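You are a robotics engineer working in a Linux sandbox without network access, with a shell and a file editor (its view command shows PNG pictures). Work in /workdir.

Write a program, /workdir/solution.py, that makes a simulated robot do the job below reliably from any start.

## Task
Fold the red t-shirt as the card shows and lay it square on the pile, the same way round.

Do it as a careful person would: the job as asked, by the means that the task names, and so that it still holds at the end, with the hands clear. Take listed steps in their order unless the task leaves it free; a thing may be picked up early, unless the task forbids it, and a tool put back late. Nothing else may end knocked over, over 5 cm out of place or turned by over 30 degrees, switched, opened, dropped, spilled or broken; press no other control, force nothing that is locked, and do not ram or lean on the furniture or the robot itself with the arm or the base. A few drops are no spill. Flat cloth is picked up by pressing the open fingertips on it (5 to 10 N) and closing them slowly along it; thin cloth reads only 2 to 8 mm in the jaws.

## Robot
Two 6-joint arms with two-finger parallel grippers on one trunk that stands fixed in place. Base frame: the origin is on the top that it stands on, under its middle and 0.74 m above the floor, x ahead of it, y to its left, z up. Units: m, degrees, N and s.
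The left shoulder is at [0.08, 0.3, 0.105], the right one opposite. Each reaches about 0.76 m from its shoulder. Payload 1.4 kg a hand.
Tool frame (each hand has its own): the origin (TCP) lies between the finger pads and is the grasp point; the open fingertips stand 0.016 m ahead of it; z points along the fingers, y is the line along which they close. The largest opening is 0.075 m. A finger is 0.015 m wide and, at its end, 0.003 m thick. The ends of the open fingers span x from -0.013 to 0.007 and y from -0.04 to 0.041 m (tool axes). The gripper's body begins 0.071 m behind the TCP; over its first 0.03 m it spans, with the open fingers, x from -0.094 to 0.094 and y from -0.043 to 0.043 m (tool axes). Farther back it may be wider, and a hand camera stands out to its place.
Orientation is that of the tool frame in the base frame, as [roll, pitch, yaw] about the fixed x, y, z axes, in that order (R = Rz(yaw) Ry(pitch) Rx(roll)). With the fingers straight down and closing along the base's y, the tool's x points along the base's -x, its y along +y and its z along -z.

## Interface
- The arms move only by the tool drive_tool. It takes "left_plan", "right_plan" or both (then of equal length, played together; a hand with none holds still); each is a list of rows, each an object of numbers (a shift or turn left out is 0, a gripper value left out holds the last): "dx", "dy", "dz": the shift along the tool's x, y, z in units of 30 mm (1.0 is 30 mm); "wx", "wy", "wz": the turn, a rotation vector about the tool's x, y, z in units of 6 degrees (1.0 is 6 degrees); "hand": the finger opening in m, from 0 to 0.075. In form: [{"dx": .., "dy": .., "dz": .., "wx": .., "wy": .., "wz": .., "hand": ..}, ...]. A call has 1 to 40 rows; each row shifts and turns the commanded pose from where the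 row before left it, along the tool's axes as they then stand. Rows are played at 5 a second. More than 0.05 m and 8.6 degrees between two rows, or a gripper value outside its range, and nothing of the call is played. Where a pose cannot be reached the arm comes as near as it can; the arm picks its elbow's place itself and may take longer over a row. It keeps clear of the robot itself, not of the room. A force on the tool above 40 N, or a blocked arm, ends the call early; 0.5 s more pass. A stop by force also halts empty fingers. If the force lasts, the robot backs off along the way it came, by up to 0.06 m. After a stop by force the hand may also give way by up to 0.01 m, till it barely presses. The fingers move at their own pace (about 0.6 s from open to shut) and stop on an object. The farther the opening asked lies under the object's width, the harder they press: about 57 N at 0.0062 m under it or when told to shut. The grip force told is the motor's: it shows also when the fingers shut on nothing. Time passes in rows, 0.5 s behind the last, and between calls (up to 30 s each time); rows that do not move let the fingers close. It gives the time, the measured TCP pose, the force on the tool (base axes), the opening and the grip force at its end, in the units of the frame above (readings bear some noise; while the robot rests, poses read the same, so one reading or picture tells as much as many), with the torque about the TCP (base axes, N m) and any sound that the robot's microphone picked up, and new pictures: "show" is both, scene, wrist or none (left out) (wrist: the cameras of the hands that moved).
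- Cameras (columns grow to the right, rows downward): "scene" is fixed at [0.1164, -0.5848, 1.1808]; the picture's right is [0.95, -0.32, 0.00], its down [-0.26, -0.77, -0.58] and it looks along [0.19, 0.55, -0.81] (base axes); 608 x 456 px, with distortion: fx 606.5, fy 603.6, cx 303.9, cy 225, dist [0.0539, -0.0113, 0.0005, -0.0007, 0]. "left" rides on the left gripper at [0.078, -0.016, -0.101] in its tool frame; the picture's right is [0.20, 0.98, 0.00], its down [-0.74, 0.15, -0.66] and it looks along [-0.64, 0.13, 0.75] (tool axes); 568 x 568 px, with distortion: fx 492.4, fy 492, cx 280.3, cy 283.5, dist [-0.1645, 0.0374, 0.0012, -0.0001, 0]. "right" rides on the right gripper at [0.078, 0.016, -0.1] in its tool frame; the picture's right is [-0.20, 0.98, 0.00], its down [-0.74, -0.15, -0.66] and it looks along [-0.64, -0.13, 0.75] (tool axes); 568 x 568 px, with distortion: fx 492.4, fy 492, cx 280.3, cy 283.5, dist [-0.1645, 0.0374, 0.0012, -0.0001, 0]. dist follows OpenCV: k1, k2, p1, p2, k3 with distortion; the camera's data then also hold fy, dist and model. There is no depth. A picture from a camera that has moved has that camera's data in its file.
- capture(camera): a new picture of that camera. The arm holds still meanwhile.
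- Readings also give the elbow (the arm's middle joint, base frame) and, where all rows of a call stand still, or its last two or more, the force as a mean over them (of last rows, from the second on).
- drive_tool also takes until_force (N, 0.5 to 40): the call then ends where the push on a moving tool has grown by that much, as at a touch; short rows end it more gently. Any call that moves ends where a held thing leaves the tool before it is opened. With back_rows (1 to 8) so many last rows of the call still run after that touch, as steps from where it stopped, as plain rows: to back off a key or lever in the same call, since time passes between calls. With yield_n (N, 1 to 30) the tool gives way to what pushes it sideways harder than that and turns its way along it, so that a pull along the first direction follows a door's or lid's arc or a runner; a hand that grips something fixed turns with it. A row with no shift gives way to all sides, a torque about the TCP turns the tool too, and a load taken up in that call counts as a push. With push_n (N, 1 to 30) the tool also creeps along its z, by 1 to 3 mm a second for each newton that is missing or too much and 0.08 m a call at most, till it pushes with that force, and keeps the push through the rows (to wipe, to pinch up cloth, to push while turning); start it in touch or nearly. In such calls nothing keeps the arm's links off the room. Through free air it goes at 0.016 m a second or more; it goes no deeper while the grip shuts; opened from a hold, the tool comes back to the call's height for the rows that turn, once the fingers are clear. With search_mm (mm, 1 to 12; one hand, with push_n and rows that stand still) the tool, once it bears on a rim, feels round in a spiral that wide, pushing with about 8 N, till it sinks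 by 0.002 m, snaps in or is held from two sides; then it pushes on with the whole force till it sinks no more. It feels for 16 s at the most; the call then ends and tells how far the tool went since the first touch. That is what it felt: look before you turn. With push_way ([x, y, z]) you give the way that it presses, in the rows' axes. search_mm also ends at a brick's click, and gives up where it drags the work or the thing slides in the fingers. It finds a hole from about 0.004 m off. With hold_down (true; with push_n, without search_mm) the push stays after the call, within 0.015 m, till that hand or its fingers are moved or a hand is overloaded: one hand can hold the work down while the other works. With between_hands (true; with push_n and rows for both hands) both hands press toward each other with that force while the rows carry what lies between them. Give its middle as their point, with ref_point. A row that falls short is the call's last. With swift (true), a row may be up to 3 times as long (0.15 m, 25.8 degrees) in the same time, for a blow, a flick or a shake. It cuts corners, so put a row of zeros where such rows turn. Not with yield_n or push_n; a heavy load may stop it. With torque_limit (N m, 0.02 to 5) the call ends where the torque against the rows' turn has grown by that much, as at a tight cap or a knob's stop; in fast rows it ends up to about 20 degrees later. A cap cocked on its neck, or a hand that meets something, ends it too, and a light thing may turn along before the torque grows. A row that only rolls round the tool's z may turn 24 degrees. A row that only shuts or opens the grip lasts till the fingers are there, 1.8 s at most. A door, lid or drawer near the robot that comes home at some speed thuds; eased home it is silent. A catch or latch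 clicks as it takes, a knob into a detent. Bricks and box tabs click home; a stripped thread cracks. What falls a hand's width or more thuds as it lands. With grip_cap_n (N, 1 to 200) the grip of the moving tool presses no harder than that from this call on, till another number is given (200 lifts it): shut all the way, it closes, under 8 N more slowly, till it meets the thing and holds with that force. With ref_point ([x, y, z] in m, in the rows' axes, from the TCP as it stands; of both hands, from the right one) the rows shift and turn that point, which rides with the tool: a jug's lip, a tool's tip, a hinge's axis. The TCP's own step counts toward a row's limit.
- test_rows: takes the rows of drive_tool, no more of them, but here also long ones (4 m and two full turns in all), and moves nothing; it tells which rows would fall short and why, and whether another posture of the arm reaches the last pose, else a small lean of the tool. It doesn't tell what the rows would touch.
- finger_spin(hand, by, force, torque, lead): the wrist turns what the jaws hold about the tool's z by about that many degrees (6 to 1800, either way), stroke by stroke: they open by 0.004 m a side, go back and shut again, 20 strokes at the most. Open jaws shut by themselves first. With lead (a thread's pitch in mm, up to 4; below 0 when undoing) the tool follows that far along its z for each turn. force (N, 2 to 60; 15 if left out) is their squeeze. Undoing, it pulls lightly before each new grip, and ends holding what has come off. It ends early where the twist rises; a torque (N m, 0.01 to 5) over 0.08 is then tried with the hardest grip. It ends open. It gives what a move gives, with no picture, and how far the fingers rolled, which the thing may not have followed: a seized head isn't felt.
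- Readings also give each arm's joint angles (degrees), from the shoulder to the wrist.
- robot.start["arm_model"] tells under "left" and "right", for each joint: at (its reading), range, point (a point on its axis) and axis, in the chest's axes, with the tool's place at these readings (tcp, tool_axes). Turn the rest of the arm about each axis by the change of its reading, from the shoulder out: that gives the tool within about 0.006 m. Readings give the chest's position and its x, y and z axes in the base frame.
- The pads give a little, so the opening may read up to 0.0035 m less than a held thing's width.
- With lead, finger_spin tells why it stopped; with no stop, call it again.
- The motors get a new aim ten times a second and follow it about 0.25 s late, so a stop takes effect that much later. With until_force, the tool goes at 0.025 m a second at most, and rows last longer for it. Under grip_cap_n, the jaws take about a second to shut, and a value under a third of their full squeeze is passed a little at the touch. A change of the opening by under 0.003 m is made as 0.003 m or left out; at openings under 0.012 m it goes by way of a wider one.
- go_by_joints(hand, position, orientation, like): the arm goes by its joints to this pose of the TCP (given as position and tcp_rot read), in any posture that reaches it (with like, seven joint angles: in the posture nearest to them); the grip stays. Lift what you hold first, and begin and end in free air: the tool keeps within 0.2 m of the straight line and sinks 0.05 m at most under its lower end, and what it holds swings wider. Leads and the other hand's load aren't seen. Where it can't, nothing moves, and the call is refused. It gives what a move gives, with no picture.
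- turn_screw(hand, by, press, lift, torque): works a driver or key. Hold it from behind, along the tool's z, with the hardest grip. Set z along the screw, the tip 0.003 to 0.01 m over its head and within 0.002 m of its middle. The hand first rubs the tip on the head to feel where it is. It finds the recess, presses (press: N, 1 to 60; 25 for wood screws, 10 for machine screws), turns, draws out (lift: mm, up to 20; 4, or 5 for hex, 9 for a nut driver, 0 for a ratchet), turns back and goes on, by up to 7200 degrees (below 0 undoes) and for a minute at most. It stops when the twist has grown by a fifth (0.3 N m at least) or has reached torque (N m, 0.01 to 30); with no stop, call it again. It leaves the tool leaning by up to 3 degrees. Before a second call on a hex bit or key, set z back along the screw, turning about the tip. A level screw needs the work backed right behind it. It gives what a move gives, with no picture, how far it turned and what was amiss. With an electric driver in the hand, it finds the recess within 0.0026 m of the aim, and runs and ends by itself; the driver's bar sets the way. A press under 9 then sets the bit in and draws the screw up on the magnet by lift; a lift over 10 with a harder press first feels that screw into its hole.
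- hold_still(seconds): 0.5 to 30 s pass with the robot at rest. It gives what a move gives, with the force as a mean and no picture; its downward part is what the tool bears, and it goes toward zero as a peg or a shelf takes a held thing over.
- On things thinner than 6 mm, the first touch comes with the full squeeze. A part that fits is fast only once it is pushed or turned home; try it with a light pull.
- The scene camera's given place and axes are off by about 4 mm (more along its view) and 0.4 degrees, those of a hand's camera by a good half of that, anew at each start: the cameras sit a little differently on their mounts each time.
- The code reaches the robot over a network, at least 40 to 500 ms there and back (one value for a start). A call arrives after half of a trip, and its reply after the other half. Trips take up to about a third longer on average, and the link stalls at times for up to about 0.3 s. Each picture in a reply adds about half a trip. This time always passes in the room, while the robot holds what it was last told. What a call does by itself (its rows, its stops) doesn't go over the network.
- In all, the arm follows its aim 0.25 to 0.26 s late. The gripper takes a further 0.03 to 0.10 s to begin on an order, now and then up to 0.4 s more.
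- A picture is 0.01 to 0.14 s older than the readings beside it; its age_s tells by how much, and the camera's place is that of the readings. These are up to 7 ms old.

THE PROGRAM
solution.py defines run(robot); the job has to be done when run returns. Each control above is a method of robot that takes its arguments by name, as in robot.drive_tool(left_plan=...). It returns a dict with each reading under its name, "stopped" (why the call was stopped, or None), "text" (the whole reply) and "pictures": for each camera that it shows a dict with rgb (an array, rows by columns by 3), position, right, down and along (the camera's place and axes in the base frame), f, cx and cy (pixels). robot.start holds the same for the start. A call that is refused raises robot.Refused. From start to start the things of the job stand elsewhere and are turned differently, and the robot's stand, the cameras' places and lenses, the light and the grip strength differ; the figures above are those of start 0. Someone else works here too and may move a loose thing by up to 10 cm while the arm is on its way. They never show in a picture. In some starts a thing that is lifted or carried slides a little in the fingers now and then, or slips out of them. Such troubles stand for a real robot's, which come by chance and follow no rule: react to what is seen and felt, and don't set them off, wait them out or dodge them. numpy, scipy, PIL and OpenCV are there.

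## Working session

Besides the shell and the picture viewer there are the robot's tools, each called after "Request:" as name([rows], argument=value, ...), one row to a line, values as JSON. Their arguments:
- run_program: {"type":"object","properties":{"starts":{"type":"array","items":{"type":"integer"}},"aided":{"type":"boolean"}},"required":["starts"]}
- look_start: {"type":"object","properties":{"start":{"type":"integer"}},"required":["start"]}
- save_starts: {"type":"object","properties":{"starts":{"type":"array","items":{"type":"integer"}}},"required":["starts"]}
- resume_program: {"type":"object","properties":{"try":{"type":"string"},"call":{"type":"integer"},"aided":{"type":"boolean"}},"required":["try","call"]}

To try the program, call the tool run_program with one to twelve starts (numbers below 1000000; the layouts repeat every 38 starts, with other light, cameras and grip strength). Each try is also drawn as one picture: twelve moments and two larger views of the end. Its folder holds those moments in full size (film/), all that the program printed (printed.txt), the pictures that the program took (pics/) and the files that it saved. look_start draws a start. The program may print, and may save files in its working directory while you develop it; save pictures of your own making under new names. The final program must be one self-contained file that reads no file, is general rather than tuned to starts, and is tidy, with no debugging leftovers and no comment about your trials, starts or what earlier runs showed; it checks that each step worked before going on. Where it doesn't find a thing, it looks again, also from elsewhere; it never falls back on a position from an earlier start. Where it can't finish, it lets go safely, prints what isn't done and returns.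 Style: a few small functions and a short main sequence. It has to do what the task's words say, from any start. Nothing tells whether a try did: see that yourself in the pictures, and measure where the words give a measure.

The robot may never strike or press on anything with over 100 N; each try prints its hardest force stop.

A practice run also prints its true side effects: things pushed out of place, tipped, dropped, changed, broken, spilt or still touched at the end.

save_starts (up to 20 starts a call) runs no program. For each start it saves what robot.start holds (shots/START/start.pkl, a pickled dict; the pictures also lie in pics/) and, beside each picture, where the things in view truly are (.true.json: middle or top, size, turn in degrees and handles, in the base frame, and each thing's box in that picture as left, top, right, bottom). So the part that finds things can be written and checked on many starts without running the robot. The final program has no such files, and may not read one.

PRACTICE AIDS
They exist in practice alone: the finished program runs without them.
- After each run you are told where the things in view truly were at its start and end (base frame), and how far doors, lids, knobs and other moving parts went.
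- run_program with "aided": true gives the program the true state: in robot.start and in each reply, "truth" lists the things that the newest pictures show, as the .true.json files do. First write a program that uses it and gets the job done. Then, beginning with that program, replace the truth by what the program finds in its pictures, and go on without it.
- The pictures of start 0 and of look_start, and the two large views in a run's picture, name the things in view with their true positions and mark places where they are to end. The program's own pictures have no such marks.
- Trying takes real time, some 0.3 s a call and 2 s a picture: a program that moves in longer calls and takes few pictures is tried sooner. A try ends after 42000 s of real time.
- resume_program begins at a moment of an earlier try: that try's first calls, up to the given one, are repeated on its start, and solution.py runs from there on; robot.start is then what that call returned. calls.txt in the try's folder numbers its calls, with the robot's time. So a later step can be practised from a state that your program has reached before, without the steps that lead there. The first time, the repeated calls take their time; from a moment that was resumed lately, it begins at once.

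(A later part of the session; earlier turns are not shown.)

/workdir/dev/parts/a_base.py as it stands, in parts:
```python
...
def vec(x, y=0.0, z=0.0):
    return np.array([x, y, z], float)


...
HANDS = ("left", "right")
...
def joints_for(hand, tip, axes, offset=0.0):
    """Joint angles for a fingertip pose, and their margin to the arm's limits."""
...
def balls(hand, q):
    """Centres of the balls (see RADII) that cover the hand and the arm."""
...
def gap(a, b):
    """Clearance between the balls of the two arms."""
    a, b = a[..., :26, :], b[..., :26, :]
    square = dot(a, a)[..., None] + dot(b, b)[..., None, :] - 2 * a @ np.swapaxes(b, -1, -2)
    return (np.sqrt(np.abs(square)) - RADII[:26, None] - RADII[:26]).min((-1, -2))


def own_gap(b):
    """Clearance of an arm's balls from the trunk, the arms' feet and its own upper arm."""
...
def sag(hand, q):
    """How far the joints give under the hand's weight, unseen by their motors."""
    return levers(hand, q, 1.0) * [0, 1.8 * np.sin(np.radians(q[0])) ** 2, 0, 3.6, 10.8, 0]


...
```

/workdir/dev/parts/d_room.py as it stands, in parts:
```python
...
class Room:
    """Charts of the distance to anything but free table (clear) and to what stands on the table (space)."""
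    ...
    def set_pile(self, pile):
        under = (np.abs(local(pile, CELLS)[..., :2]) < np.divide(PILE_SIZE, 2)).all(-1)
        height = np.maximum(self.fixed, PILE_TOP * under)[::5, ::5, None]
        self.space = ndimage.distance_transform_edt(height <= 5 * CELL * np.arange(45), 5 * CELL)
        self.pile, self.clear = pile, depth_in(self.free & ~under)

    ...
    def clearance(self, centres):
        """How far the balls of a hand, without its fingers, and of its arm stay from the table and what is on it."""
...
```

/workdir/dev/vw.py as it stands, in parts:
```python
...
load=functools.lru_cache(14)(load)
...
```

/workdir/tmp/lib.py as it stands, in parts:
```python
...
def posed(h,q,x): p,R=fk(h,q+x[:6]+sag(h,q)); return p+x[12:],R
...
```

View /workdir/tmp/t.png

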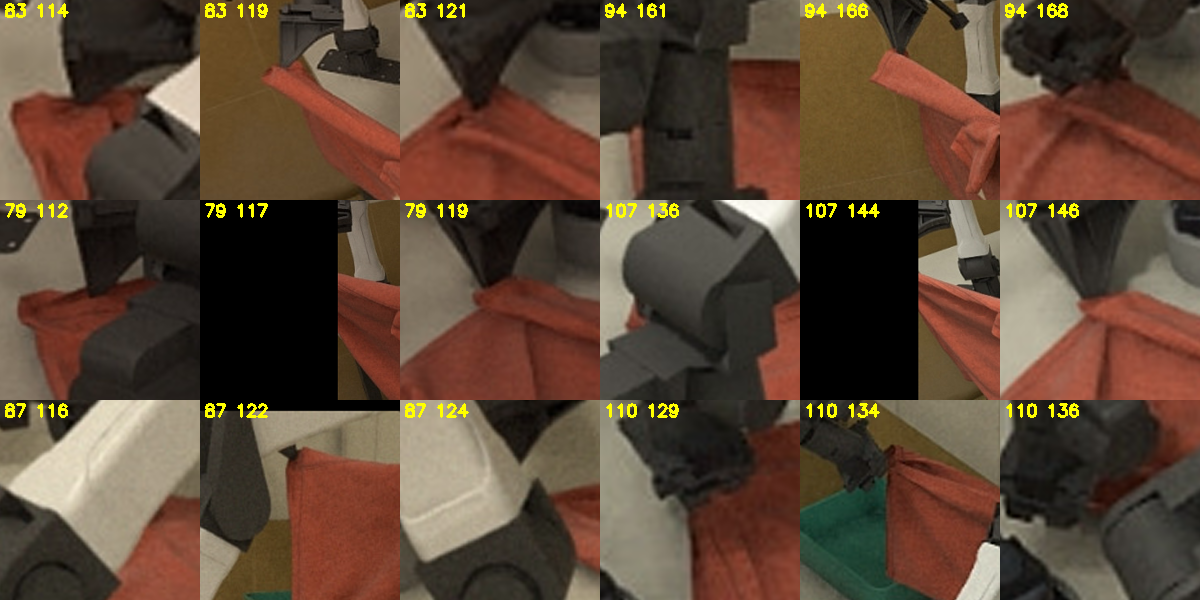

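```bash
cd /workdir/dev; cat >> vw.py <<'E'
def room_of(D,n):
    r=Room.__new__(Room);r.__dict__.update(D['room']);b=troom.LY[n%38]['folded blue t-shirt'];r.set_pile(np.r_[b['centre'][:2],b['yaw']+90]);return r
E
python3 - <<'E'
from vw import *
np.set_printoptions(precision=0,suppress=True,linewidth=170)
for s,n in ((79,167),(83,170),(104,79),(82,144),(88,119),(86,79)):
    D=load(f'023_start{s}');r=room_of(D,s);l=[l for l in D['log'] if l['n']==n][0];B={}
    print(s,n,l['names'][:3])
    for h in HANDS:
        tip,ax=l['tips'][h];q=joints_for(h,tip-vec(*D['errors'][h][12:]),ax)[0];B[h]=balls(h,q)
        print('  ',h[0],tip*1e3,'read q',q-D['errors'][h][:6],'tilt %.0f own %.0f room %.0f'%(np.degrees(np.arccos(-ax[2,2])),own_gap(B[h])*1e3,r.clearance(B[h])*1e3),'err',D['errors'][h][:6])
    print('   gap %.0f'%(gap(*B.values())*1e3))
E
grep -h "^#\(143\|144\) " ../runs/023_start82/notes.txt | cut -c1-330; grep -h "^#\(118\|119\) " ../runs/023_start88/notes.txt | cut -c1-330;  grep -h "path pinch" ../runs/023_start{86,104}/notes.txt; python3 -c "
import pickle;d=pickle.load(open('/workdir/shots/0/start.pkl','rb'))['arm_model']['left'];print([j['range'] for j in (d['joints'] if 'joints' in d else d)])"
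```

```text
79 167 ['press_on', 'pinch', 'fold_over']
   l [105. -75.  69.] read q [-68.  10. 111.  39. -24. -66.] tilt 30 own 9 room 111 err [ 0. -0.  0.  1.  0.  3.]
   r [ 210. -120.   67.] read q [ 25.  12. 112.  75.  23.  39.] tilt 29 own 109 room 99 err [ 0. -0. -0. -2.  0.  5.]
   gap -2
83 170 ['press_on', 'pinch', 'fold_over']
   l [113. -61.  73.] read q [-65.   8. 113.  40. -26. -52.] tilt 30 own 19 room 114 err [-0.  0.  0.  1.  1. -9.]
   r [ 227. -113.   66.] read q [ 25.  14. 108.  74.  24.  45.] tilt 28 own 118 room 98 err [ 0.  0. -0. -1.  0.  0.]
   gap 5
104 79 ['carry', 'hang_and_lay', 'lay_by_corners']
   l [300. 299.  41.] read q [ 11.  -3. 124.  54. -20.  23.] tilt 23 own 58 room 42 err [ 0.  0. -0. -4. -1. -2.]
   r [ 99. -67.  11.] read q [ 84.  -8. 133.  39.   8. -41.] tilt 14 own 18 room 74 err [-1.  0.  0.  4.  1. -0.]
   gap 229
82 144 ['let_go', 'hang_and_lay', 'lay_by_corners']
   l [284. 283.   8.] read q [  2. -19. 145.  36.  -5. -35.] tilt 17 own 27 room 66 err [0. 0. 0. 2. 2. 1.]
   r [  40. -127.    3.] read q [ 78.   5. 128.  65.   7.  20.] tilt 14 own 17 room 62 err [ 1.  0.  0. -7.  1.  1.]
   gap 172
88 119 ['let_go', 'hang_and_lay', 'lay_over']
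   l [223. 260.   8.] read q [  1. -27. 148.  48.  -1. -60.] tilt 9 own 33 room 38 err [ 0.  0.  0.  1. -1. -1.]
   r [ 94. -65.  10.] read q [ 82.  -8. 135.  43.   9. -64.] tilt 14 own 33 room 71 err [-0. -0. -0.  1.  2.  1.]
   gap 161
86 79 ['carry', 'hang_and_lay', 'lay_by_corners']
   l [118. 440.  43.] read q [ 98. -14. 136.  66. -34.  70.] tilt 36 own 10 room 22 err [ 0.  0.  0.  3. -1. -1.]
   r [159.  40.  37.] read q [ 79.  10. 111.  47.   1. -77.] tilt 11 own 50 room 112 err [-0.  0. -0.  0. -1. -3.]
   gap 137
#143 carry<hang_and_lay<lay_by_corners t=396 real=66 rows=18 l[283, 286, 8] e[5, -3, 1] F[0, -1, 4] o0.0026 r[42, -127, 4] e[5, 2, -3] F[2, 2, 2] o0.0031
#144 let_go<hang_and_lay<lay_by_corners t=398 real=29 rows=5 l[284, 283, 8] e[22, -15, -96] F[1, -1, 0] o0.0198 r[40, -127, 3] e[19, -7, -101] F[0, 1, 0] o0.0200 left hand out of reach, approached as far as the arm can: row 1 (row 1: the arm can't take that pose from this posture; short by 0.0 m and 3.0 degrees)
#118 carry<hang_and_lay<lay_over t=264 real=72 rows=20 l[224, 258, 10] e[1, 0, 3] F[2, -2, 2] o0.0021 r[93, -67, 9] e[7, 6, 2] F[0, 0, 6] o0.0027
#119 let_go<hang_and_lay<lay_over t=266 real=28 rows=6S l[223, 260, 8] e[17, -5, -96] F[0, -1, 1] o0.0202 r[94, -65, 10] e[25, 1, -94] F[0, 1, 1] o0.0197 right hand out of reach, approached as far as the arm can: row 1 (row 1: the arm can't take that pose from this posture; short by 0.0 m and 3.0 degrees)
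    path pinch [0, 1, 0, 1, 1, 0, 0, 0, 1, 6, 3, 0] spins [0, 180] cpu 41 rss 485
    path pinch [0, 1, 0, 1, 1, 0, 0, 0, 0, 1, 2, 0] spins [-15, 180] cpu 39 rss 288Traceback (most recent call last):
  File "<string>", line 2, in <module>
    import pickle;d=pickle.load(open('/workdir/shots/0/start.pkl','rb'))['arm_model']['left'];print([j['range'] for j in (d['joints'] if 'joints' in d else d)])
                                                                                                     ~^^^^^^^^^
TypeError: string indices must be integers, not 'str'
```

```bash
cd /workdir/dev; python3 - <<'E'
from vw import *
np.set_printoptions(precision=1,suppress=True,linewidth=170)
for s,ns in ((82,(142,143,144)),(88,(117,118,119)),(94,(167,168))):
    D=load(f'023_start{s}')
    for n in ns:
        l=[l for l in D['log'] if l['n']==n][0];st=pickle.loads(l['state'])
        for h in (HANDS[s!=82],):
            tip,ax=l['tips'][h];q=joints_for(h,tip-vec(*D['errors'][h][12:]),ax)[0];q=q-D['errors'][h][:6]-sag(h,q);qs=joints_for(h,*st['sent'][h])[0]
            print(s,n,h,'aim',st['q'][h],'sent-read',qs-q)
d=pickle.load(open('/workdir/shots/0/start.pkl','rb'))['arm_model']['left'];print({k:(v['range'] if isinstance(v,dict) else 0) for k,v in d.items()})
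E
sed -n 143,145p ../runs/023_start82/calls.txt | cut -c1-300; grep -l "from this posture" ../runs/0*/{moves,notes}.txt 2>/dev/null | tr '\n' ' '
```

```text
82 142 left aim [-15.9  13.   75.4  32.8  -5.  -54.2] sent-read [ 0.4  0.8 -0.1 -0.5  1.4  0.4]
82 143 left aim [  2.8 -19.9 144.7  36.7  -3.7 -34.2] sent-read [0.6 0.4 0.9 1.5 1.4 0.9]
82 144 left aim [  4.7 -19.2 120.9  67.8  -2.8 -32.2] sent-read [  2.6  -0.6 -24.2  32.8   2.9   3.1]
88 117 right aim [ 21.4  -3.1  74.2  68.   -7.3 -99. ] sent-read [-0.1  0.2 -0.3  1.3 -0.2  0.9]
88 118 right aim [ 82.9  -8.6 135.3  44.1  10.7 -63.7] sent-read [0.3 0.9 0.9 0.3 1.7 0.7]
88 119 right aim [ 74.8 -25.  127.9  56.2  27.1 -67.7] sent-read [ -7.8 -15.3  -7.5  14.   18.5  -4.2]
94 167 right aim [10.1  1.1 67.8 66.1  1.4 26.4] sent-read [ 0.1  0.5 -0.4  1.4 -0.5 -0.2]
94 168 right aim [ 66.1  26.1 101.2  74.2   6.4  79.9] sent-read [1.  0.8 0.2 1.2 0.8 0.5]
{'at': 0, 'range': 0, 'point': 0, 'axis': 0, 'slides': 0, 'tcp': 0, 'tool_axes': 0}
143 395.6 s drive_tool
144 397.7 s drive_tool
145 399.8 s drive_tool
../runs/023_start82/notes.txt ../runs/023_start88/notes.txt 
```

```bash
cd /workdir/dev; python3 - <<'E'
from vw import *
np.set_printoptions(precision=1,suppress=True,linewidth=170)
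for s in (82,88,79,83,104,86,92,96):
    D=load(f'023_start{s}');l=D['log'][-1];st=pickle.loads(l['state']);o=[]
    for h in HANDS:
        tip,ax=l['tips'][h];q=joints_for(h,tip-vec(*D['errors'][h][12:]),ax)[0];q=q-D['errors'][h][:6]-sag(h,q);o+=[h[0],q-st['q'][h],(tip-posed(h,st['q'][h],D['errors'][h])[0])*1e3]
    print(s,*o)
E
grep -n "sync\|commanded" lib.py job.py | cut -c1-200
```

```text
82 l [ 1.8 -2.9  2.8 -0.  -0.4  1.8] [-10.6   5.   -7.5] r [ 0.3 -0.4  0.2  0.4 -1.6  0.8] [-2.8 -3.3 -1.1]
88 l [-2.5  1.   0.2  0.1  2.4 -1.8] [ 0.9 -1.2 -4.1] r [-3.  -2.7  3.2 -1.   0.9 -3. ] [-6.6 -8.2 -8.7]
79 l [-2.5 -1.2 -0.4  0.8  1.6 -2. ] [-4.2 -4.   4.4] r [-0.6 -0.8  1.5 -0.8  0.3  0.1] [-1.2 -0.9 -4.7]
83 l [-2.  -0.5 -0.9  0.4  1.5 -1.8] [-0.3 -2.8  5.6] r [-1.6 -0.6  0.8 -0.8  1.6 -0.6] [ 0.6 -0.5 -1.3]
104 l [-6.7  5.4  1.   5.   8.  -1.5] [-14.9   3.  -27.8] r [ 2.8  1.2 -2.2  2.2 -4.3  0.9] [-2.4 -4.8  5.5]
86 l [-0.2  0.3  0.6 -0.7  0.8 -0.4] [ 2.3  1.8 -3.1] r [ 0.  -0.9 -1.5  1.4 -1.3 -0.2] [-4.2 -4.2  8.7]
92 l [ 0.6  0.5  0.3 -0.7 -0.3  0.4] [ 3.3  1.3 -2. ] r [-0.5 -1.   0.8 -0.2  0.2 -0.1] [-2.2 -1.  -1.1]
96 l [-1.3 -1.5  1.2  0.1  0.6 -1.1] [-5.  -2.5 -2.4] r [ 0.5 -0.4  0.4 -0.7 -0.9  0.7] [ 1.3 -0.4  0.1]
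lib.py:62:        for h in HANDS: s.sync(h)
lib.py:67:    def sync(s,h):
lib.py:119:            for h in used: s.sync(h)
```

```bash
cd /workdir/dev; wc -l parts/*.py; cat parts/a_base.py
```

```text
  359 parts/a_base.py
  122 parts/b_cal.py
  147 parts/c_see.py
   95 parts/d_room.py
  171 parts/e_plan.py
  230 parts/f_shirt.py
  160 parts/g_moves.py
  214 parts/h_job.py
 1498 total
"""Fold the red t-shirt as the card shows and lay it square on the pile, the same way round.

Units are metres and degrees. A pose on the table is (x, y, angle). A shirt's frame has its origin in the middle
of the neck line and its x axis from the hem to the collar; a folded shirt's origin is its middle.
"""
from contextlib import contextmanager, suppress
from dataclasses import dataclass

import cv2
import numpy as np
from scipy import ndimage
from scipy.spatial import cKDTree
from scipy.spatial.transform import Rotation

UP = np.array([0, 0, 1.0])
ATTEMPTS = 3


class Failed(Exception):
    """A step did not leave the shirt as it should."""


class Missed(Failed):
    """A step did not get hold of the shirt, which still lies as it did."""


# ---------------------------------------------------------------------------------------------------- geometry

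def vec(x, y=0.0, z=0.0):
    return np.array([x, y, z], float)


def dot(a, b):
    return (a * b).sum(-1)


def norm(v):
    return np.linalg.norm(v, axis=-1)


def unit(v):
    return v / np.maximum(norm(v), 1e-9)[..., None]


def level(v):
    return v * [1, 1, 0]


def wrap(angle):
    return (angle + 180) % 360 - 180


def toward(angle):
    a = np.radians(angle)
    return np.stack([np.cos(a), np.sin(a), np.zeros_like(a)], -1)


def bearing(v):
    return np.degrees(np.arctan2(v[..., 1], v[..., 0]))


def turn(axis, angle=1.0):
    v = np.asarray(axis) * np.radians(angle)[..., None]
    return Rotation.from_rotvec(v.reshape(-1, 3)).as_matrix().reshape(v.shape[:-1] + (3, 3))


def put(pose, points):
    """Points given in the frame of a pose (or of many poses), in the base frame."""
    p = np.asarray(points, float)
    g = np.reshape(pose, np.shape(pose)[:-1] + (1,) * (p.ndim - 1) + (3,))
    c, s = np.cos(np.radians(g[..., 2])), np.sin(np.radians(g[..., 2]))
    x, y = g[..., 0] + c * p[..., 0] - s * p[..., 1], g[..., 1] + s * p[..., 0] + c * p[..., 1]
    return np.stack([x, y, 0 * x + (p[..., 2] if p.shape[-1] == 3 else 0)], -1)


def local(pose, points):
    """Points of the base frame, in the frame of a pose."""
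    return put((0, 0, -pose[2]), points[..., :2] - pose[:2])


def shifted(pose, x, y=0.0, angle=0.0):
    return np.r_[put(pose, (x, y))[:2], wrap(pose[2] + angle)]


def off_line(p, a, b):
    """Distance of p from the segment ab."""
    d = b - a
    return norm(p - a - d * np.clip(dot(p - a, d) / (dot(d, d) + 1e-9), 0, 1)[..., None])


def excess(x, scale):
    """A cost that is nil up to zero and rises steeply past scale."""
    return (np.maximum(x, 0) / scale) ** 3


def grid(*axes):
    return np.stack(np.meshgrid(*axes), -1).reshape(-1, len(axes)).astype(float)


# -------------------------------------------------------------------------------------------------- kinematics

HANDS = ("left", "right")
SIDE = {"left": 1, "right": -1}
BASE = {hand: vec(0.06, 0.3 * SIDE[hand], 0.105) for hand in HANDS}
UPPER_ARM, FOREARM, CRANK = 0.264, 0.2522, 13.76
LOW, HIGH = np.array([-145, -37, 14, -88, -88, -118.0]), np.array([145, 118, 175, 88, 88, 118.0])
TIP = vec(-0.003, 0, 0.016)
HAND_BALLS = np.array([(0, y, -0.016, 0.015) for y in (-0.025, 0.025)]
                      + [(-0.007, y, -0.056, 0.025) for y in (-0.025, 0.025)]
                      + [(x, y, -0.101, 0.02) for x in (-0.075, -0.027, 0.023, 0.081) for y in (-0.025, 0.025)]
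                      + [(0.085, 0, -0.121, 0.03), (-0.041, 0, -0.141, 0.035), (-0.041, 0, -0.181, 0.035)])
RADII = np.array([0.02, 0.02, 0.027, 0.027] + [0.02] * 4 + [0.016] * 4 + [0.025, 0.033, 0.037]
                 + [0.04, 0.035, 0.05, 0.042, 0.04, 0.04, 0.042, 0.056, 0.04, 0.04, 0.042, 0.055, 0.045])


def tool(yaw, tilt=0.0):
    """Orientation with the fingers down, closing across yaw and tilted toward it."""
    return turn(UP, yaw) @ turn([0, -1, 0], tilt) @ np.diag([-1.0, 1, -1])


def chain(hand, q):
    """Fingertip place, tool axes, and (shoulder, elbow, forearm end, wrist, wrist axis, elbow axis)."""
    out, across = toward(q[..., 0]), toward(q[..., 0] + 90)
    _, lift, bend, pitch, swing, roll = np.moveaxis(np.radians(q), -1, 0)[..., None]

    def link(angle):
        return np.sin(angle) * out + np.cos(angle) * UP

    slope = lift + bend + pitch
    shoulder = BASE[hand] + 0.02 * out
    elbow = shoulder + UPPER_ARM * link(lift)
    end = elbow + FOREARM * link(lift + bend - np.radians(CRANK))
    wrist, normal = end + 0.075 * link(slope), link(slope + np.pi / 2)
    z = np.cos(swing) * link(slope) + np.sin(swing) * across
    x = np.cos(roll) * normal + np.sin(roll) * np.cross(z, normal)
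    axes = np.stack([x, np.cross(z, x), z], -1)
    return wrist + 0.181 * z + 0.041 * x, axes, (shoulder, elbow, end, wrist, normal, across)


def joints_for(hand, tip, axes, offset=0.0):
    """Joint angles for a fingertip pose, and their margin to the arm's limits."""
    x, z = axes[..., 0], axes[..., 2]
    wrist = tip - 0.181 * z - 0.041 * x - BASE[hand]
    out, across = toward(bearing(wrist)), toward(bearing(wrist) + 90)
    slope = (np.arctan2(dot(z, out), z[..., 2]) + 0.4 * np.pi) % (2 * np.pi) - 0.4 * np.pi
    normal = np.cos(slope)[..., None] * out - np.sin(slope)[..., None] * UP
    u, v = dot(wrist, out) - 0.02 - 0.075 * np.sin(slope), wrist[..., 2] - 0.075 * np.cos(slope)
    knee = np.arccos(np.clip((u * u + v * v - UPPER_ARM ** 2 - FOREARM ** 2) / (2 * UPPER_ARM * FOREARM), -1, 1))
    lift = np.arctan2(u, v) - np.arctan2(FOREARM * np.sin(knee), UPPER_ARM + FOREARM * np.cos(knee))
    bend = knee + np.radians(CRANK)
    swing = np.arcsin(np.clip(dot(z, across), -1, 1))
    roll = np.arctan2(dot(np.cross(normal, x), z), dot(normal, x))
    q = np.degrees(np.stack([np.radians(bearing(wrist)), lift, bend, slope - lift - bend, swing, roll], -1))
    margin = np.minimum(q - offset - LOW, HIGH - q + offset).min(-1)
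    return q, np.minimum(margin, (UPPER_ARM + FOREARM - np.hypot(u, v)) * 500)


def reach(hand, tip, axes, offset=0.0):
    """Joint angles for a pose, with the tool tilted no more than the arm needs."""
    tilts = np.array(sorted(np.arange(-40, 125.0), key=abs))
    q, margin = joints_for(hand, tip, turn(unit(np.cross(tip - BASE[hand], UP)), tilts) @ axes, offset)
    return q[np.argmax(np.minimum(margin, 4))]


def balls(hand, q):
    """Centres of the balls (see RADII) that cover the hand and the arm."""
    tip, axes, (shoulder, elbow, end, wrist, normal, _) = chain(hand, q)
    arm = ([wrist - 0.065 * normal, wrist - 0.05 * normal + (end - wrist) * 2 / 3]
           + [end + (elbow - end) * f for f in np.linspace(0, 1, 6)]
           + [shoulder + (elbow - shoulder) * f for f in (0.75, 0.5, 0.25, 0)] + [BASE[hand] - 0.06 * UP + 0 * tip])
    held = tip[..., None, :] + HAND_BALLS[:, :3] @ np.swapaxes(axes, -1, -2)
    return np.concatenate([held, np.stack(arm, -2)], -2).astype(np.float32)


def gap(a, b):
    """Clearance between the balls of the two arms."""
    a, b = a[..., :26, :], b[..., :26, :]
    square = dot(a, a)[..., None] + dot(b, b)[..., None, :] - 2 * a @ np.swapaxes(b, -1, -2)
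    return (np.sqrt(np.abs(square)) - RADII[:26, None] - RADII[:26]).min((-1, -2))


def own_gap(b):
    """Clearance of an arm's balls from the trunk, the arms' feet and its own upper arm."""
    x, y, z = b[..., 0], np.abs(b[..., 1]), b[..., 2]
    trunk = np.minimum(np.hypot(x, y) - 0.016, np.sqrt(x * x + y * y + (z - 0.02) ** 2) - 0.066) - RADII
    feet = np.sqrt((x - 0.06) ** 2 + (y - np.clip(y, 0.23, 0.37)) ** 2 + z * z) - 0.056 - RADII
    arm = norm(b[..., :15, None, :] - b[..., None, -5:, :]) - RADII[:15, None] - RADII[-5:]
    return np.min([trunk.min(-1), feet[..., :15].min(-1), arm.min((-1, -2))], 0)


def levers(hand, q, back=0.0):
    """Each joint's lever for a downward force at the fingertips, or a little back from them."""
    tip, axes, (shoulder, elbow, end, wrist, normal, across) = chain(hand, q)
    pivots = ((shoulder, UP), (shoulder, across), (elbow, across), (end, across), (wrist, -normal), (wrist, axes[:, 2]))
    point = tip + (wrist + 0.06 * axes[:, 2] - tip) * back
    return np.array([dot(np.cross(point - origin, -UP), axis) for origin, axis in pivots])


def sag(hand, q):
    """How far the joints give under the hand's weight, unseen by their motors."""
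    return levers(hand, q, 1.0) * [0, 1.8 * np.sin(np.radians(q[0])) ** 2, 0, 3.6, 10.8, 0]


def posed(hand, q, errors):
    """True fingertip pose at the read joint angles q."""
    tip, axes, _ = chain(hand, q + errors[:6] + sag(hand, q))
    return tip + vec(*errors[12:]), axes


# ------------------------------------------------------------------------------------------------------ motion

FRICTION = np.array([0.4, 0.9, 0.6, 0.6, 0.55, 0.45])
PLAY = np.array([0.14, 0.03, 0.03, 0.05, 0.07, 0.11])
STIFFNESS = np.array([80, 80, 80, 30, 10, 10.0])
PARKED = np.array([0, -35, 110, 75, 0, 0.0])


@dataclass
class Step:
    """goals gives each hand joint angles, a (tip, axes) pair to go to in a line, or None to stay."""
    goals: dict
    opening: float = None
    speed: float = 0.25
    spin: float = 80
    rows: int = 0
    press: float = 0


class Arms:
    """Drives both arms to true poses, making up for the joints' friction, give and calibration errors."""

    def __init__(self, robot):
        self.robot, self.reply, self.room = robot, robot.start, None
        self.q, self.sent, self.way, self.push, self.unhidden = {}, {}, {}, {}, {}
        self.errors = {hand: np.zeros(14) for hand in HANDS}
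        for hand in HANDS:
            self.sync(hand)

    def read(self, hand):
        side = SIDE[hand]
        angles = np.delete(self.reply[hand + "_joint angles"], 2) - [0, 0, 0, 0, 90, 0]
        return angles * [-side, 1, 1, 1, side, -side]

    def sync(self, hand):
        self.q[hand], self.way[hand], self.push[hand] = self.read(hand), np.zeros(6), 0.0
        self.sent[hand] = chain(hand, self.q[hand])[:2]

    def angles(self, hand):
        return self.read(hand) - PLAY * self.way[hand]

    def pose(self, hand):
        return posed(hand, self.angles(hand), self.errors[hand])

    def span(self):
        return norm(self.pose("left")[0] - self.pose("right")[0])

    def holds(self, hand):
        return 0.001 < self.reply[hand + "_opening"] and self.reply[hand + "_grasp_force"] > 5

    def solve(self, hand, tip, axes):
        q = reach(hand, tip - vec(*self.errors[hand][12:]), axes, self.errors[hand][:6])
        return q - self.errors[hand][:6] - sag(hand, q)

    def path(self, hand, goal):
        """Joint angles as a function of the share of the way to the goal."""
        q = self.q[hand]
        if not isinstance(goal, tuple):
            return lambda share: q + (np.clip(goal, LOW + 1, HIGH - 1) - q) * share
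        tip, axes = posed(hand, q, self.errors[hand])
        end = posed(hand, self.solve(hand, *goal), self.errors[hand])[1]
        swing = Rotation.from_matrix(end @ axes.T).as_rotvec(degrees=True)
        return lambda share: self.solve(hand, tip + (goal[0] - tip) * share, turn(swing, share) @ axes)

    def row(self, hand):
        """The drive_tool row that takes the hand's command to its present aim."""
        give = np.degrees(self.push[hand] * levers(hand, self.q[hand]) / STIFFNESS)
        tip, axes = self.sent[hand]
        new_tip, new_axes = self.sent[hand] = chain(hand, self.q[hand] + FRICTION * self.way[hand] + give)[:2]
        shift = axes.T @ (new_tip - new_axes @ TIP - tip) + TIP
        return np.r_[shift / 0.03, Rotation.from_matrix(axes.T @ new_axes).as_rotvec(degrees=True) / 6]

    def rows(self, step, hands):
        """Yields, row by row, what each hand is told during a step."""
        paths = {hand: self.path(hand, goal) for hand, goal in step.goals.items() if goal is not None}
        count = max([step.rows or rows_needed(hand, path, step) for hand, path in paths.items()], default=1)
        for i in range(count):
            for hand, path in paths.items():
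                q = path((i + 1) / count)
                self.way[hand] = np.clip(self.way[hand] + (q - self.q[hand]) / 0.7, -1, 1)
                self.push[hand] += (step.press - self.push[hand]) / (count - i)
                self.q[hand] = q
            told = {hand: dict(zip(("dx", "dy", "dz", "wx", "wy", "wz"), self.row(hand).tolist())) for hand in hands}
            if step.opening is not None and i == 0:
                for hand in step.goals:
                    told[hand]["hand"] = float(step.opening)
            yield told

    def go(self, *steps, show="none"):
        """Plays the steps; raises Failed if the arms did not get to their end."""
        hands = [hand for hand in HANDS if any(hand in step.goals for step in steps)]
        rows = [row for step in steps for row in self.rows(step, hands)]
        swift = any(too_long(row[hand]) for row in rows for hand in hands)
        for first in range(0, len(rows), 40):
            plans = {hand + "_plan": [row[hand] for row in rows[first:first + 40]] for hand in hands}
            try:
                self.reply = self.robot.drive_tool(**plans, swift=swift, show=show)
                trouble = self.reply["stopped"]
            except self.robot.Refused as refusal:
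                trouble = str(refusal)
            if trouble or "out of reach" in self.reply["text"]:
                short = max(norm(chain(h, self.q[h])[0] - chain(h, self.read(h))[0]) for h in hands)
                for hand in hands:
                    self.sync(hand)
                if trouble or short > 0.03:
                    raise Failed(trouble or "a pose was out of reach")
                return

    def travel(self, goals, opening=None, show="none"):
        """Goes to joint angles, round the things of the room once that is known."""
        vias = [detours(self.room, self.q, goals)] if self.room else []
        self.go(*[Step(stage, opening) for stage in vias + [goals]], show=show)

    def park(self, *hands):
        self.travel(dict.fromkeys(hands or HANDS, PARKED), 0.075)

    def view(self, hand):
        """The hand's newest picture with the camera's true place."""
        picture = self.reply["pictures"][hand]
        tip, axes = chain(hand, self.read(hand))[:2]
        camera = np.array([picture["right"], picture["down"], picture["along"]]).T
        return self.placed({**picture, "hand": hand, "q": self.angles(hand),
                            "mount": (axes.T @ (picture["position"] - tip), axes.T @ camera)})

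    def placed(self, view):
        eye, axes = camera_pose(view, self.errors[view["hand"]])
        return {**view, "eye": eye, "axes": axes, "unhidden": self.unhidden.get(view["hand"])}

    def tour(self, hand, postures):
        """Takes a picture at each posture and parks the arm again."""
        views = []
        for q in postures:
            self.travel({hand: q}, show="wrist")
            views.append(self.view(hand))
        self.park(hand)
        return views


def rows_needed(hand, path, step):
    tips, axes, _ = chain(hand, np.array([path(share) for share in np.linspace(0, 1, 7)]))
    turns = np.degrees(Rotation.from_matrix(np.swapaxes(axes[:-1], 1, 2) @ axes[1:]).magnitude())
    seconds = 6 * max(norm(np.diff(tips, axis=0)).max() / step.speed, turns.max() / step.spin)
    return max(1, int(np.ceil(5 * seconds - 1e-6)))


def too_long(row):
    """Whether a row needs drive_tool's swift mode."""
    return bool(norm([row["dx"], row["dy"], row["dz"]]) > 1.65 or norm([row["wx"], row["wy"], row["wz"]]) > 1.41)
```

```bash
cd /workdir/dev; cat parts/g_moves.py
```

```text
# ----------------------------------------------------------------------------------------------------- looking

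def close_views(arms, room, target, count):
    hand = nearer_hand(target)
    return arms.tour(hand, view_postures(room, hand, target, count))


def wide_views(arms, postures):
    return [view for hand in HANDS for view in arms.tour(hand, mirrored(hand, postures))]


def find(arms, room, views, test, z):
    """The shape of a shirt, with more looks where the views miss it or cut it off."""
    try:
        shape = Shape(views, test, z, doubt=0.1)
    except Failed:
        views = views + wide_views(arms, np.r_[TABLE_VIEWS, ROOM_VIEWS])
        shape = Shape(views, test, z, doubt=0.3)
    for _ in range(3):
        blind = shape.rim[at(depth_in(shape.unseen), shape.rim) > -0.008]
        if len(blind) < 3:
            break
        views = views + close_views(arms, room, blind[len(blind) // 2], 1)
        shape = Shape(views, test, z, doubt=0.1)
    return shape


def survey(arms, room, z=0.004):
    return find(arms, room, wide_views(arms, TABLE_VIEWS), is_red, z)


def inspect(arms, room, near, test, z):
    """The shape of a folded shirt, seen from right above it."""
    for _ in range(3):
        shape = find(arms, room, close_views(arms, room, vec(*near[:2], z), 3), test, z)
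        if norm(shape.centre[:2] - near[:2]) < 0.05:
            break
        near = shape.centre
    return shape


def find_packet(arms, room, near, under=0.0):
    shirt = inspect(arms, room, near, is_red, under + 0.012)
    return shirt, *packet_frame(shirt, near[2])


def find_pile(arms, room, near):
    room.set_pile(pile_frame(inspect(arms, room, near, is_blue, 0.035)))


# ---------------------------------------------------------------------------------------------- handling cloth

def press_on(arms, shirt, path, opening, force):
    """Sets the open fingertips on the path's first point, unless the shirt has been moved."""
    if path.cost.max() > 150:
        raise Failed("the hands cannot make the next move")
    arms.travel({hand: arms.solve(hand, *goal) for hand, goal in path.step(0).goals.items()}, opening, show="wrist")
    if shirt.strayed([arms.view(hand) for hand in path.hands]) > 0.2:
        raise Missed("the shirt has been moved")
    arms.go(path.step(1, 0.03, speed=0.2), path.step(1, 0.002, rows=2), path.step(1, rows=1, press=force))


def pinch(arms, shirt, path, opening=0.036, force=6):
    press_on(arms, shirt, path, opening, force)
    arms.go(Step(dict.fromkeys(path.hands), 0), path.step(1, 0.02, rows=2))
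    if not all(map(arms.holds, path.hands)):
        raise Missed("the fingers shut on no cloth")


def carry(arms, path, first, last, speed):
    arms.go(*path.steps(first, last, speed))
    if not all(map(arms.holds, path.hands)):
        raise Failed("the cloth slipped out of the fingers")


def let_go(arms, path, opening=0.02):
    arms.go(Step(dict.fromkeys(path.hands), opening), path.step(-2, speed=0.08), path.step(-1))
    arms.park()


def tighten(arms, path, k, lag):
    """Draws the hands apart at a point of the path until the cloth holds them back; returns their distance."""
    for width in np.arange(arms.span() + 0.015, 0.55, 0.015):
        arms.go(path.step(k, width=width, speed=0.2))
        if width - arms.span() > lag:
            break
    return arms.span()


def hang_and_lay(arms, room, shirt, grips, yaw, lay, opening=0.036, slack=15, lag=0.015):
    """Pinches the shirt at grips, lets it hang from a taut edge and lays it down along lay."""
    path = plan_hang(room, grips, yaw, lay, slack)
    pinch(arms, shirt, path, opening)
    carry(arms, path, 2, 4, 0.2)
    path = plan_hang(room, grips, yaw, narrowed(lay, tighten(arms, path, 3, lag) - 0.002), spins=path.spins)
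    for first, last, speed in ((4, 5, 0.1), (5, 6, 0.1), (6, -2, 0.13)):
        carry(arms, path, first, last, speed)
    let_go(arms, path)
    return path.tips[-3]


def fold_over(arms, room, shirt, points, inward, land, speed, lean):
    """Pinches the shirt's edge near two points and folds it over; land tells where the held cloth goes."""
    edge = np.array([shirt.edge(point, inward) for point in points])
    tips = arc(edge + BITE * inward, land(edge + BITE * inward))
    tips[0] = edge + 0.01 * inward
    path = plan_fold(room, tips, bearing(inward) + 90, lean)
    pinch(arms, shirt, path)
    carry(arms, path, 2, 5, speed)
    carry(arms, path, 5, -2, speed)
    let_go(arms, path)


def slide(arms, room, shirt, start, goal):
    """Presses the open fingertips on the packet's middle and slides it over the table."""
    way = slide_way(room, start, goal)
    path = min((plan(room, (hand,), level(way)[:, None], way[:, 2:] + 90, 0, 90) for hand in HANDS),
               key=lambda option: option.cost.sum())
    press_on(arms, shirt, path, 0.075, 5)
    arms.go(*path.steps(2, -2, 0.08, spin=40, press=5))
    arms.go(path.step(-3, 0.04), path.step(-1))
    arms.park()


def put_down(arms, room):
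    """Lays whatever the hands hold up on free table, lets go and parks them."""
    poses = {hand: arms.pose(hand) for hand in HANDS}
    lifted = [hand for hand in HANDS if arms.holds(hand) and poses[hand][0][2] > 0.05]
    for z in (0.25, 0.04) if lifted else ():
        spots = {hand: room.middle + vec(0, 0.12 * SIDE[hand] * (len(lifted) - 1), z) for hand in lifted}
        with suppress(Failed):
            arms.go(Step({hand: (spots[hand], poses[hand][1]) if hand in lifted else PARKED for hand in HANDS},
                         speed=0.15))
    low = {hand: (level(tip) + HOVER * UP, axes) for hand in HANDS for tip, axes in [arms.pose(hand)] if tip[2] < HOVER}
    with suppress(Failed):
        arms.go(Step(dict.fromkeys(HANDS), 0.04), Step(low, speed=0.15))
    with suppress(Failed):
        arms.park()


@contextmanager
def may_miss(arms, room):
    """Lets go after a missed hold, so that the step can be tried again."""
    try:
        yield
    except Missed as trouble:
        print("Looking again:", trouble)
        put_down(arms, room)


def persistent(step):
    """Repeats a step, which begins with a look, while it misses its hold."""
    def tries(arms, room, *known):
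        for _ in range(3):
            with may_miss(arms, room):
                return step(arms, room, *known)
        raise Failed("the fingers got no hold of the shirt")
    return tries
```

```bash
cd /workdir/dev; cat parts/h_job.py
```

```text
# ----------------------------------------------------------------------------------------------------- the job

def far_corners(room, shirt, held):
    """Two corners of a crumpled shirt that lie far apart, other than its collar and the pair held last."""
    points, outward, _ = shirt.tips()
    if len(points) < 2:
        points, outward = along(shirt.rim, 0.05)
    pairs = np.stack(np.broadcast_arrays(points[:, None], points), 2)
    apart = norm(points[:, None] - points)
    doubt = room.crowding(points[:, None], 0.015) / 30
    if shirt.mask.sum() * CELL ** 2 < 0.05:
        tail = at(depth_in(shirt.depth > 0.05), points).argmin()
        doubt += apart[tail] < 0.05
    worth = apart - least_strain(pairs[:, :, None]) / 300 - (apart < 0.1)
    if held is not None:
        again = norm(level(points[:, None] - held)).min(1) < 0.07
        worth -= again[:, None] & again
    first = (worth.max(1) - doubt).argmax()
    both = [first, (worth[first] - doubt).argmax()]
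    return points[both], outward[both]


def lay_by_corners(arms, room, shirt, held):
    corners, outward = far_corners(room, shirt, held)
    order = left_first(corners[None])
    grips, yaw = (corners - 0.018 * outward)[order], bearing(outward)[order]
    return hang_and_lay(arms, room, shirt, grips, yaw, open_lay(room, grips, yaw), opening=0.045, slack=45, lag=0.025)


def lay_by_hem(arms, room, shirt, hem):
    inward, yaw = toward(hem[2]), hem[2] + 90
    grips = np.array([shirt.edge(point, inward) + 0.01 * inward for point in put(hem, [(0, 0.13), (0, -0.13)])])
    grips = grips[left_first(grips[None])]
    return hang_and_lay(arms, room, shirt, grips, yaw, flat_lay(room, grips, yaw))


def spread_out(arms, room):
    """Hangs the shirt from far corners until its hem shows, and lays it flat by the hem."""
    held, by_hem = None, 0
    for _ in range(10):
        shirt = survey(arms, room)
        frames = by_hem and flat_frames(shirt)
        if frames:
            return shirt, *frames
        hem, miss = shirt.fit(end_of(0.11, BODY))
        with may_miss(arms, room):
            by_hem = by_hem + 1 if miss < 0.25 and by_hem < 2 else 0
            held = lay_by_hem(arms, room, shirt, hem) if by_hem else lay_by_corners(arms, room, shirt, held)
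    raise Failed("the shirt would not lie flat")


def lay_over(arms, room, shirt, hem, collar, side):
    """Hangs the shirt from the line of a side fold and lays it on its other face, with that side folded in."""
    inward = toward(np.array([collar[2] + 180, hem[2]]))[::side]
    edge = np.array([shirt.edge(*line) for line in zip(first_grips(hem, collar, side), inward)])
    grips = edge + np.array([[0.02], [0.01]])[::side] * inward
    yaw = np.array([collar[2], hem[2] + 90])[::side]
    hang_and_lay(arms, room, shirt, grips, yaw, put(room.strips[side][1], laying_sideways(side)))


@persistent
def turn_flat_shirt(arms, room):
    """Spreads the shirt and turns it over once; returns the side that is folded in and whether it is face down."""
    shirt, hem, collar = spread_out(arms, room)
    side = min(room.strips, key=lambda s: room.strips[s][0] + first_cost(room, hem, collar, s))
    lay_over(arms, room, shirt, hem, collar, side)
    return side, shows_print(shirt)


def fold_sides(arms, room, side, face_down):
    """Turns the shirt over till it is face down with one side folded in well, then folds in the other side."""
    for _ in range(6):
        shirt = survey(arms, room)
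        pose, collar = half_frames(shirt, side)
        off_middle = -side * local(pose, collar)[1]
        with may_miss(arms, room):
            if face_down and abs(off_middle) < 0.02:
                return fold_second_side(arms, room, shirt, pose, side, np.clip(off_middle, -0.003, 0.003))
            border = shirt.extreme(pose, (0, -side), x=(0.02 - LENGTH, 0.06 - LENGTH))[1]
            lay_over(arms, room, shirt, shifted(pose, -LENGTH, border + side * BODY), collar, side)
            face_down = not face_down
    raise Failed("the collar would not come to the middle")


def fold_second_side(arms, room, shirt, pose, side, wider):
    """Folds the hem's corner and the sleeve over; returns the pose of the strip."""
    hem = shirt.extreme(pose, (-1, -side), x=(-1, -0.3)) + vec(0.018)
    cuff = shirt.extreme(pose, (0.3, -side), x=(-0.25, 1)) + vec(-0.018, side * 0.01)
    line = -side * (STRIP + 2 * wider + 0.002)

    def land(points):
        return put(pose, local(pose, points) * [1, -1, 1] + vec(0, 2 * line, 0.008))

    fold_over(arms, room, shirt, put(pose, [hem, cuff]), toward(pose[2] + 90 * side), land, 0.1, 0.9)
    return shifted(pose, 0, -side * wider)


@persistent
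def fold_hem(arms, room, near):
    """Folds the hem up to the collar; returns the pose of the packet."""
    shirt = survey(arms, room, 0.006)
    hem, miss = shirt.fit(end_of(LENGTH - 0.04, STRIP), shifted(near, -LENGTH), (0.03, 0.03, 8))
    if miss > 0.5 or np.abs(local(hem, shirt.rim)[:, 1]).max() > STRIP + 0.03:
        raise Failed("the sides are not folded in straight")
    corners = np.array([shirt.extreme(hem, (-1, side), x=(-1, 0.1)) - vec(0, 0.022 * side) for side in (1, -1)])
    top = shirt.extreme(hem, (1, 0))[0]
    land = put(hem, (corners - corners.mean(0)) * [0, 1, 0] + vec(top - 0.025 - BITE, 0, 0.02))
    fold_over(arms, room, shirt, put(hem, corners), toward(hem[2]), lambda _: land, 0.13, 0.45)
    return shifted(hem, top - PILE_SIZE[0] / 2)


def bring(arms, room, near, goal, within):
    """Slides the packet until it lies within (distance, angle) of the goal; returns its shape, pose and size."""
    for _ in range(5):
        shirt, near, size = find_packet(arms, room, near)
        if norm(near[:2] - goal[:2]) < within[0] and abs(wrap(near[2] - goal[2])) < within[1]:
            return shirt, near, size
        with may_miss(arms, room):
            slide(arms, room, shirt, near, goal)
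            near = goal
    raise Failed("the folded shirt would not slide into place")


@persistent
def turn_packet_over(arms, room, near, end):
    """Lifts the packet by its fold and lays it down with the collar on top."""
    shirt, pose, size = bring(arms, room, near, near, (0.04, 20))
    inward = toward(pose[2])
    grips = np.array([shirt.edge(point, inward) for point in put(pose, [(-size[0] / 2, y) for y in (0.068, -0.068)])])
    way = ((0.14, 0.23), (0.11, 0.19), (0.04, 0.155), (-0.02, 0.095), (-0.07, 0.035), (-0.09, 0.014))
    tips = np.r_[[grips + x * inward + z * UP for x, z in ((0.012, 0.001), (0.042, 0.1), (0.072, 0.23))],
                 put(end, [[(x, y, z) for y in (-0.068, 0.068)] for x, z in way])]
    tips = tips[:, left_first(tips[:1])]
    path = plan(room, HANDS, tips, heading(tips), lean=1.0)
    pinch(arms, shirt, path, 0.05, 8)
    for first, last, speed in ((2, 5, 0.12), (5, 7, 0.1), (7, -2, 0.1)):
        carry(arms, path, first, last, speed)
    let_go(arms, path, 0.025)


def draw_onto_pile(arms, room, shirt, pose, size, direction):
    """Lifts the packet by the edge next to the pile, draws it across the pile and lowers it."""
    half, inward = half_size(size, direction), toward(pose[2] + direction)
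    edge = shirt.edge(level(pose) - half * inward, inward)
    way = ((0.125, 0.12), (0.045, 0.12), (0.015, 0.095), (0.003, 0.075), (0, 0.064))
    tips = np.r_[[edge + 0.018 * inward + 0.001 * UP, edge + 0.04 * inward + 0.108 * UP],
                 put(shifted(room.pile, 0, 0, direction), [(x + 0.027 - half, 0, z) for x, z in way])]
    yaw = direction + 90 + room.pile[2] + wrap(pose[2] - room.pile[2]) * (np.arange(len(tips)) < 2)
    path = plan(room, (nearer_hand(room.pile),), tips[:, None], yaw[:, None], 0, 0)
    pinch(arms, shirt, path, 0.06, 8)
    for first, last, speed in ((2, 4, 0.1), (4, 5, 0.07), (5, -2, 0.07)):
        carry(arms, path, first, last, speed)
    let_go(arms, path, 0.025)


def lay_on_pile(arms, room, near):
    for _ in range(4):
        start, direction = climb_start(room, near)
        shirt, near, size = bring(arms, room, near, start, (0.01, 4))
        if not shows_print(shirt):
            raise Failed("the folded shirt does not lie with its front on top")
        before = room.pile
        find_pile(arms, room, before)
        if norm(room.pile[:2] - before[:2]) < 0.01 and abs(wrap(room.pile[2] - before[2])) < 4:
            with may_miss(arms, room):
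                return draw_onto_pile(arms, room, shirt, near, size, direction)
    raise Failed("the folded shirt could not be taken onto the pile")


def flaws(arms, room):
    """What is wrong with the shirt on the pile."""
    _, pose, size = find_packet(arms, room, room.pile, PILE_TOP)
    corners = local(room.pile, put(pose, box(*size)))[:, :2]
    checks = {"its size differs from the pile's": np.abs(size - PILE_SIZE).max() > 0.017,
              "its edges are off the pile's": np.abs(corners - box(*PILE_SIZE)).max() > 0.025}
    return [flaw for flaw, found in checks.items() if found]


def explore(arms):
    """Calibrates the arms, charts the room and chooses the places to work at."""
    arms.park()
    views, pairs = calibrate(arms)
    room = arms.room = Room(views, pairs)
    find_pile(arms, room, room.pile)
    room.strips = {side: strip_place(room, side) for side in (1, -1)}
    return room


def fold_and_stack(arms, room):
    side, face_down = turn_flat_shirt(arms, room)
    strip = fold_sides(arms, room, side, face_down)
    packet = fold_hem(arms, room, strip)
    before, after = flip_places(room, packet)
    bring(arms, room, packet, before, (0.03, 15))
    turn_packet_over(arms, room, before, after)
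    lay_on_pile(arms, room, after)


def run(robot):
    arms = Arms(robot)
    try:
        room = explore(arms)
        for _ in range(ATTEMPTS):
            try:
                fold_and_stack(arms, room)
                break
            except Failed as trouble:
                print("Putting the shirt down:", trouble)
                put_down(arms, room)
        else:
            raise Failed("the shirt is not folded and on the pile")
        print("The shirt is on the pile.", *["Not right: " + flaw + "." for flaw in flaws(arms, room)])
    except Failed as trouble:
        print("Not done:", trouble)
```

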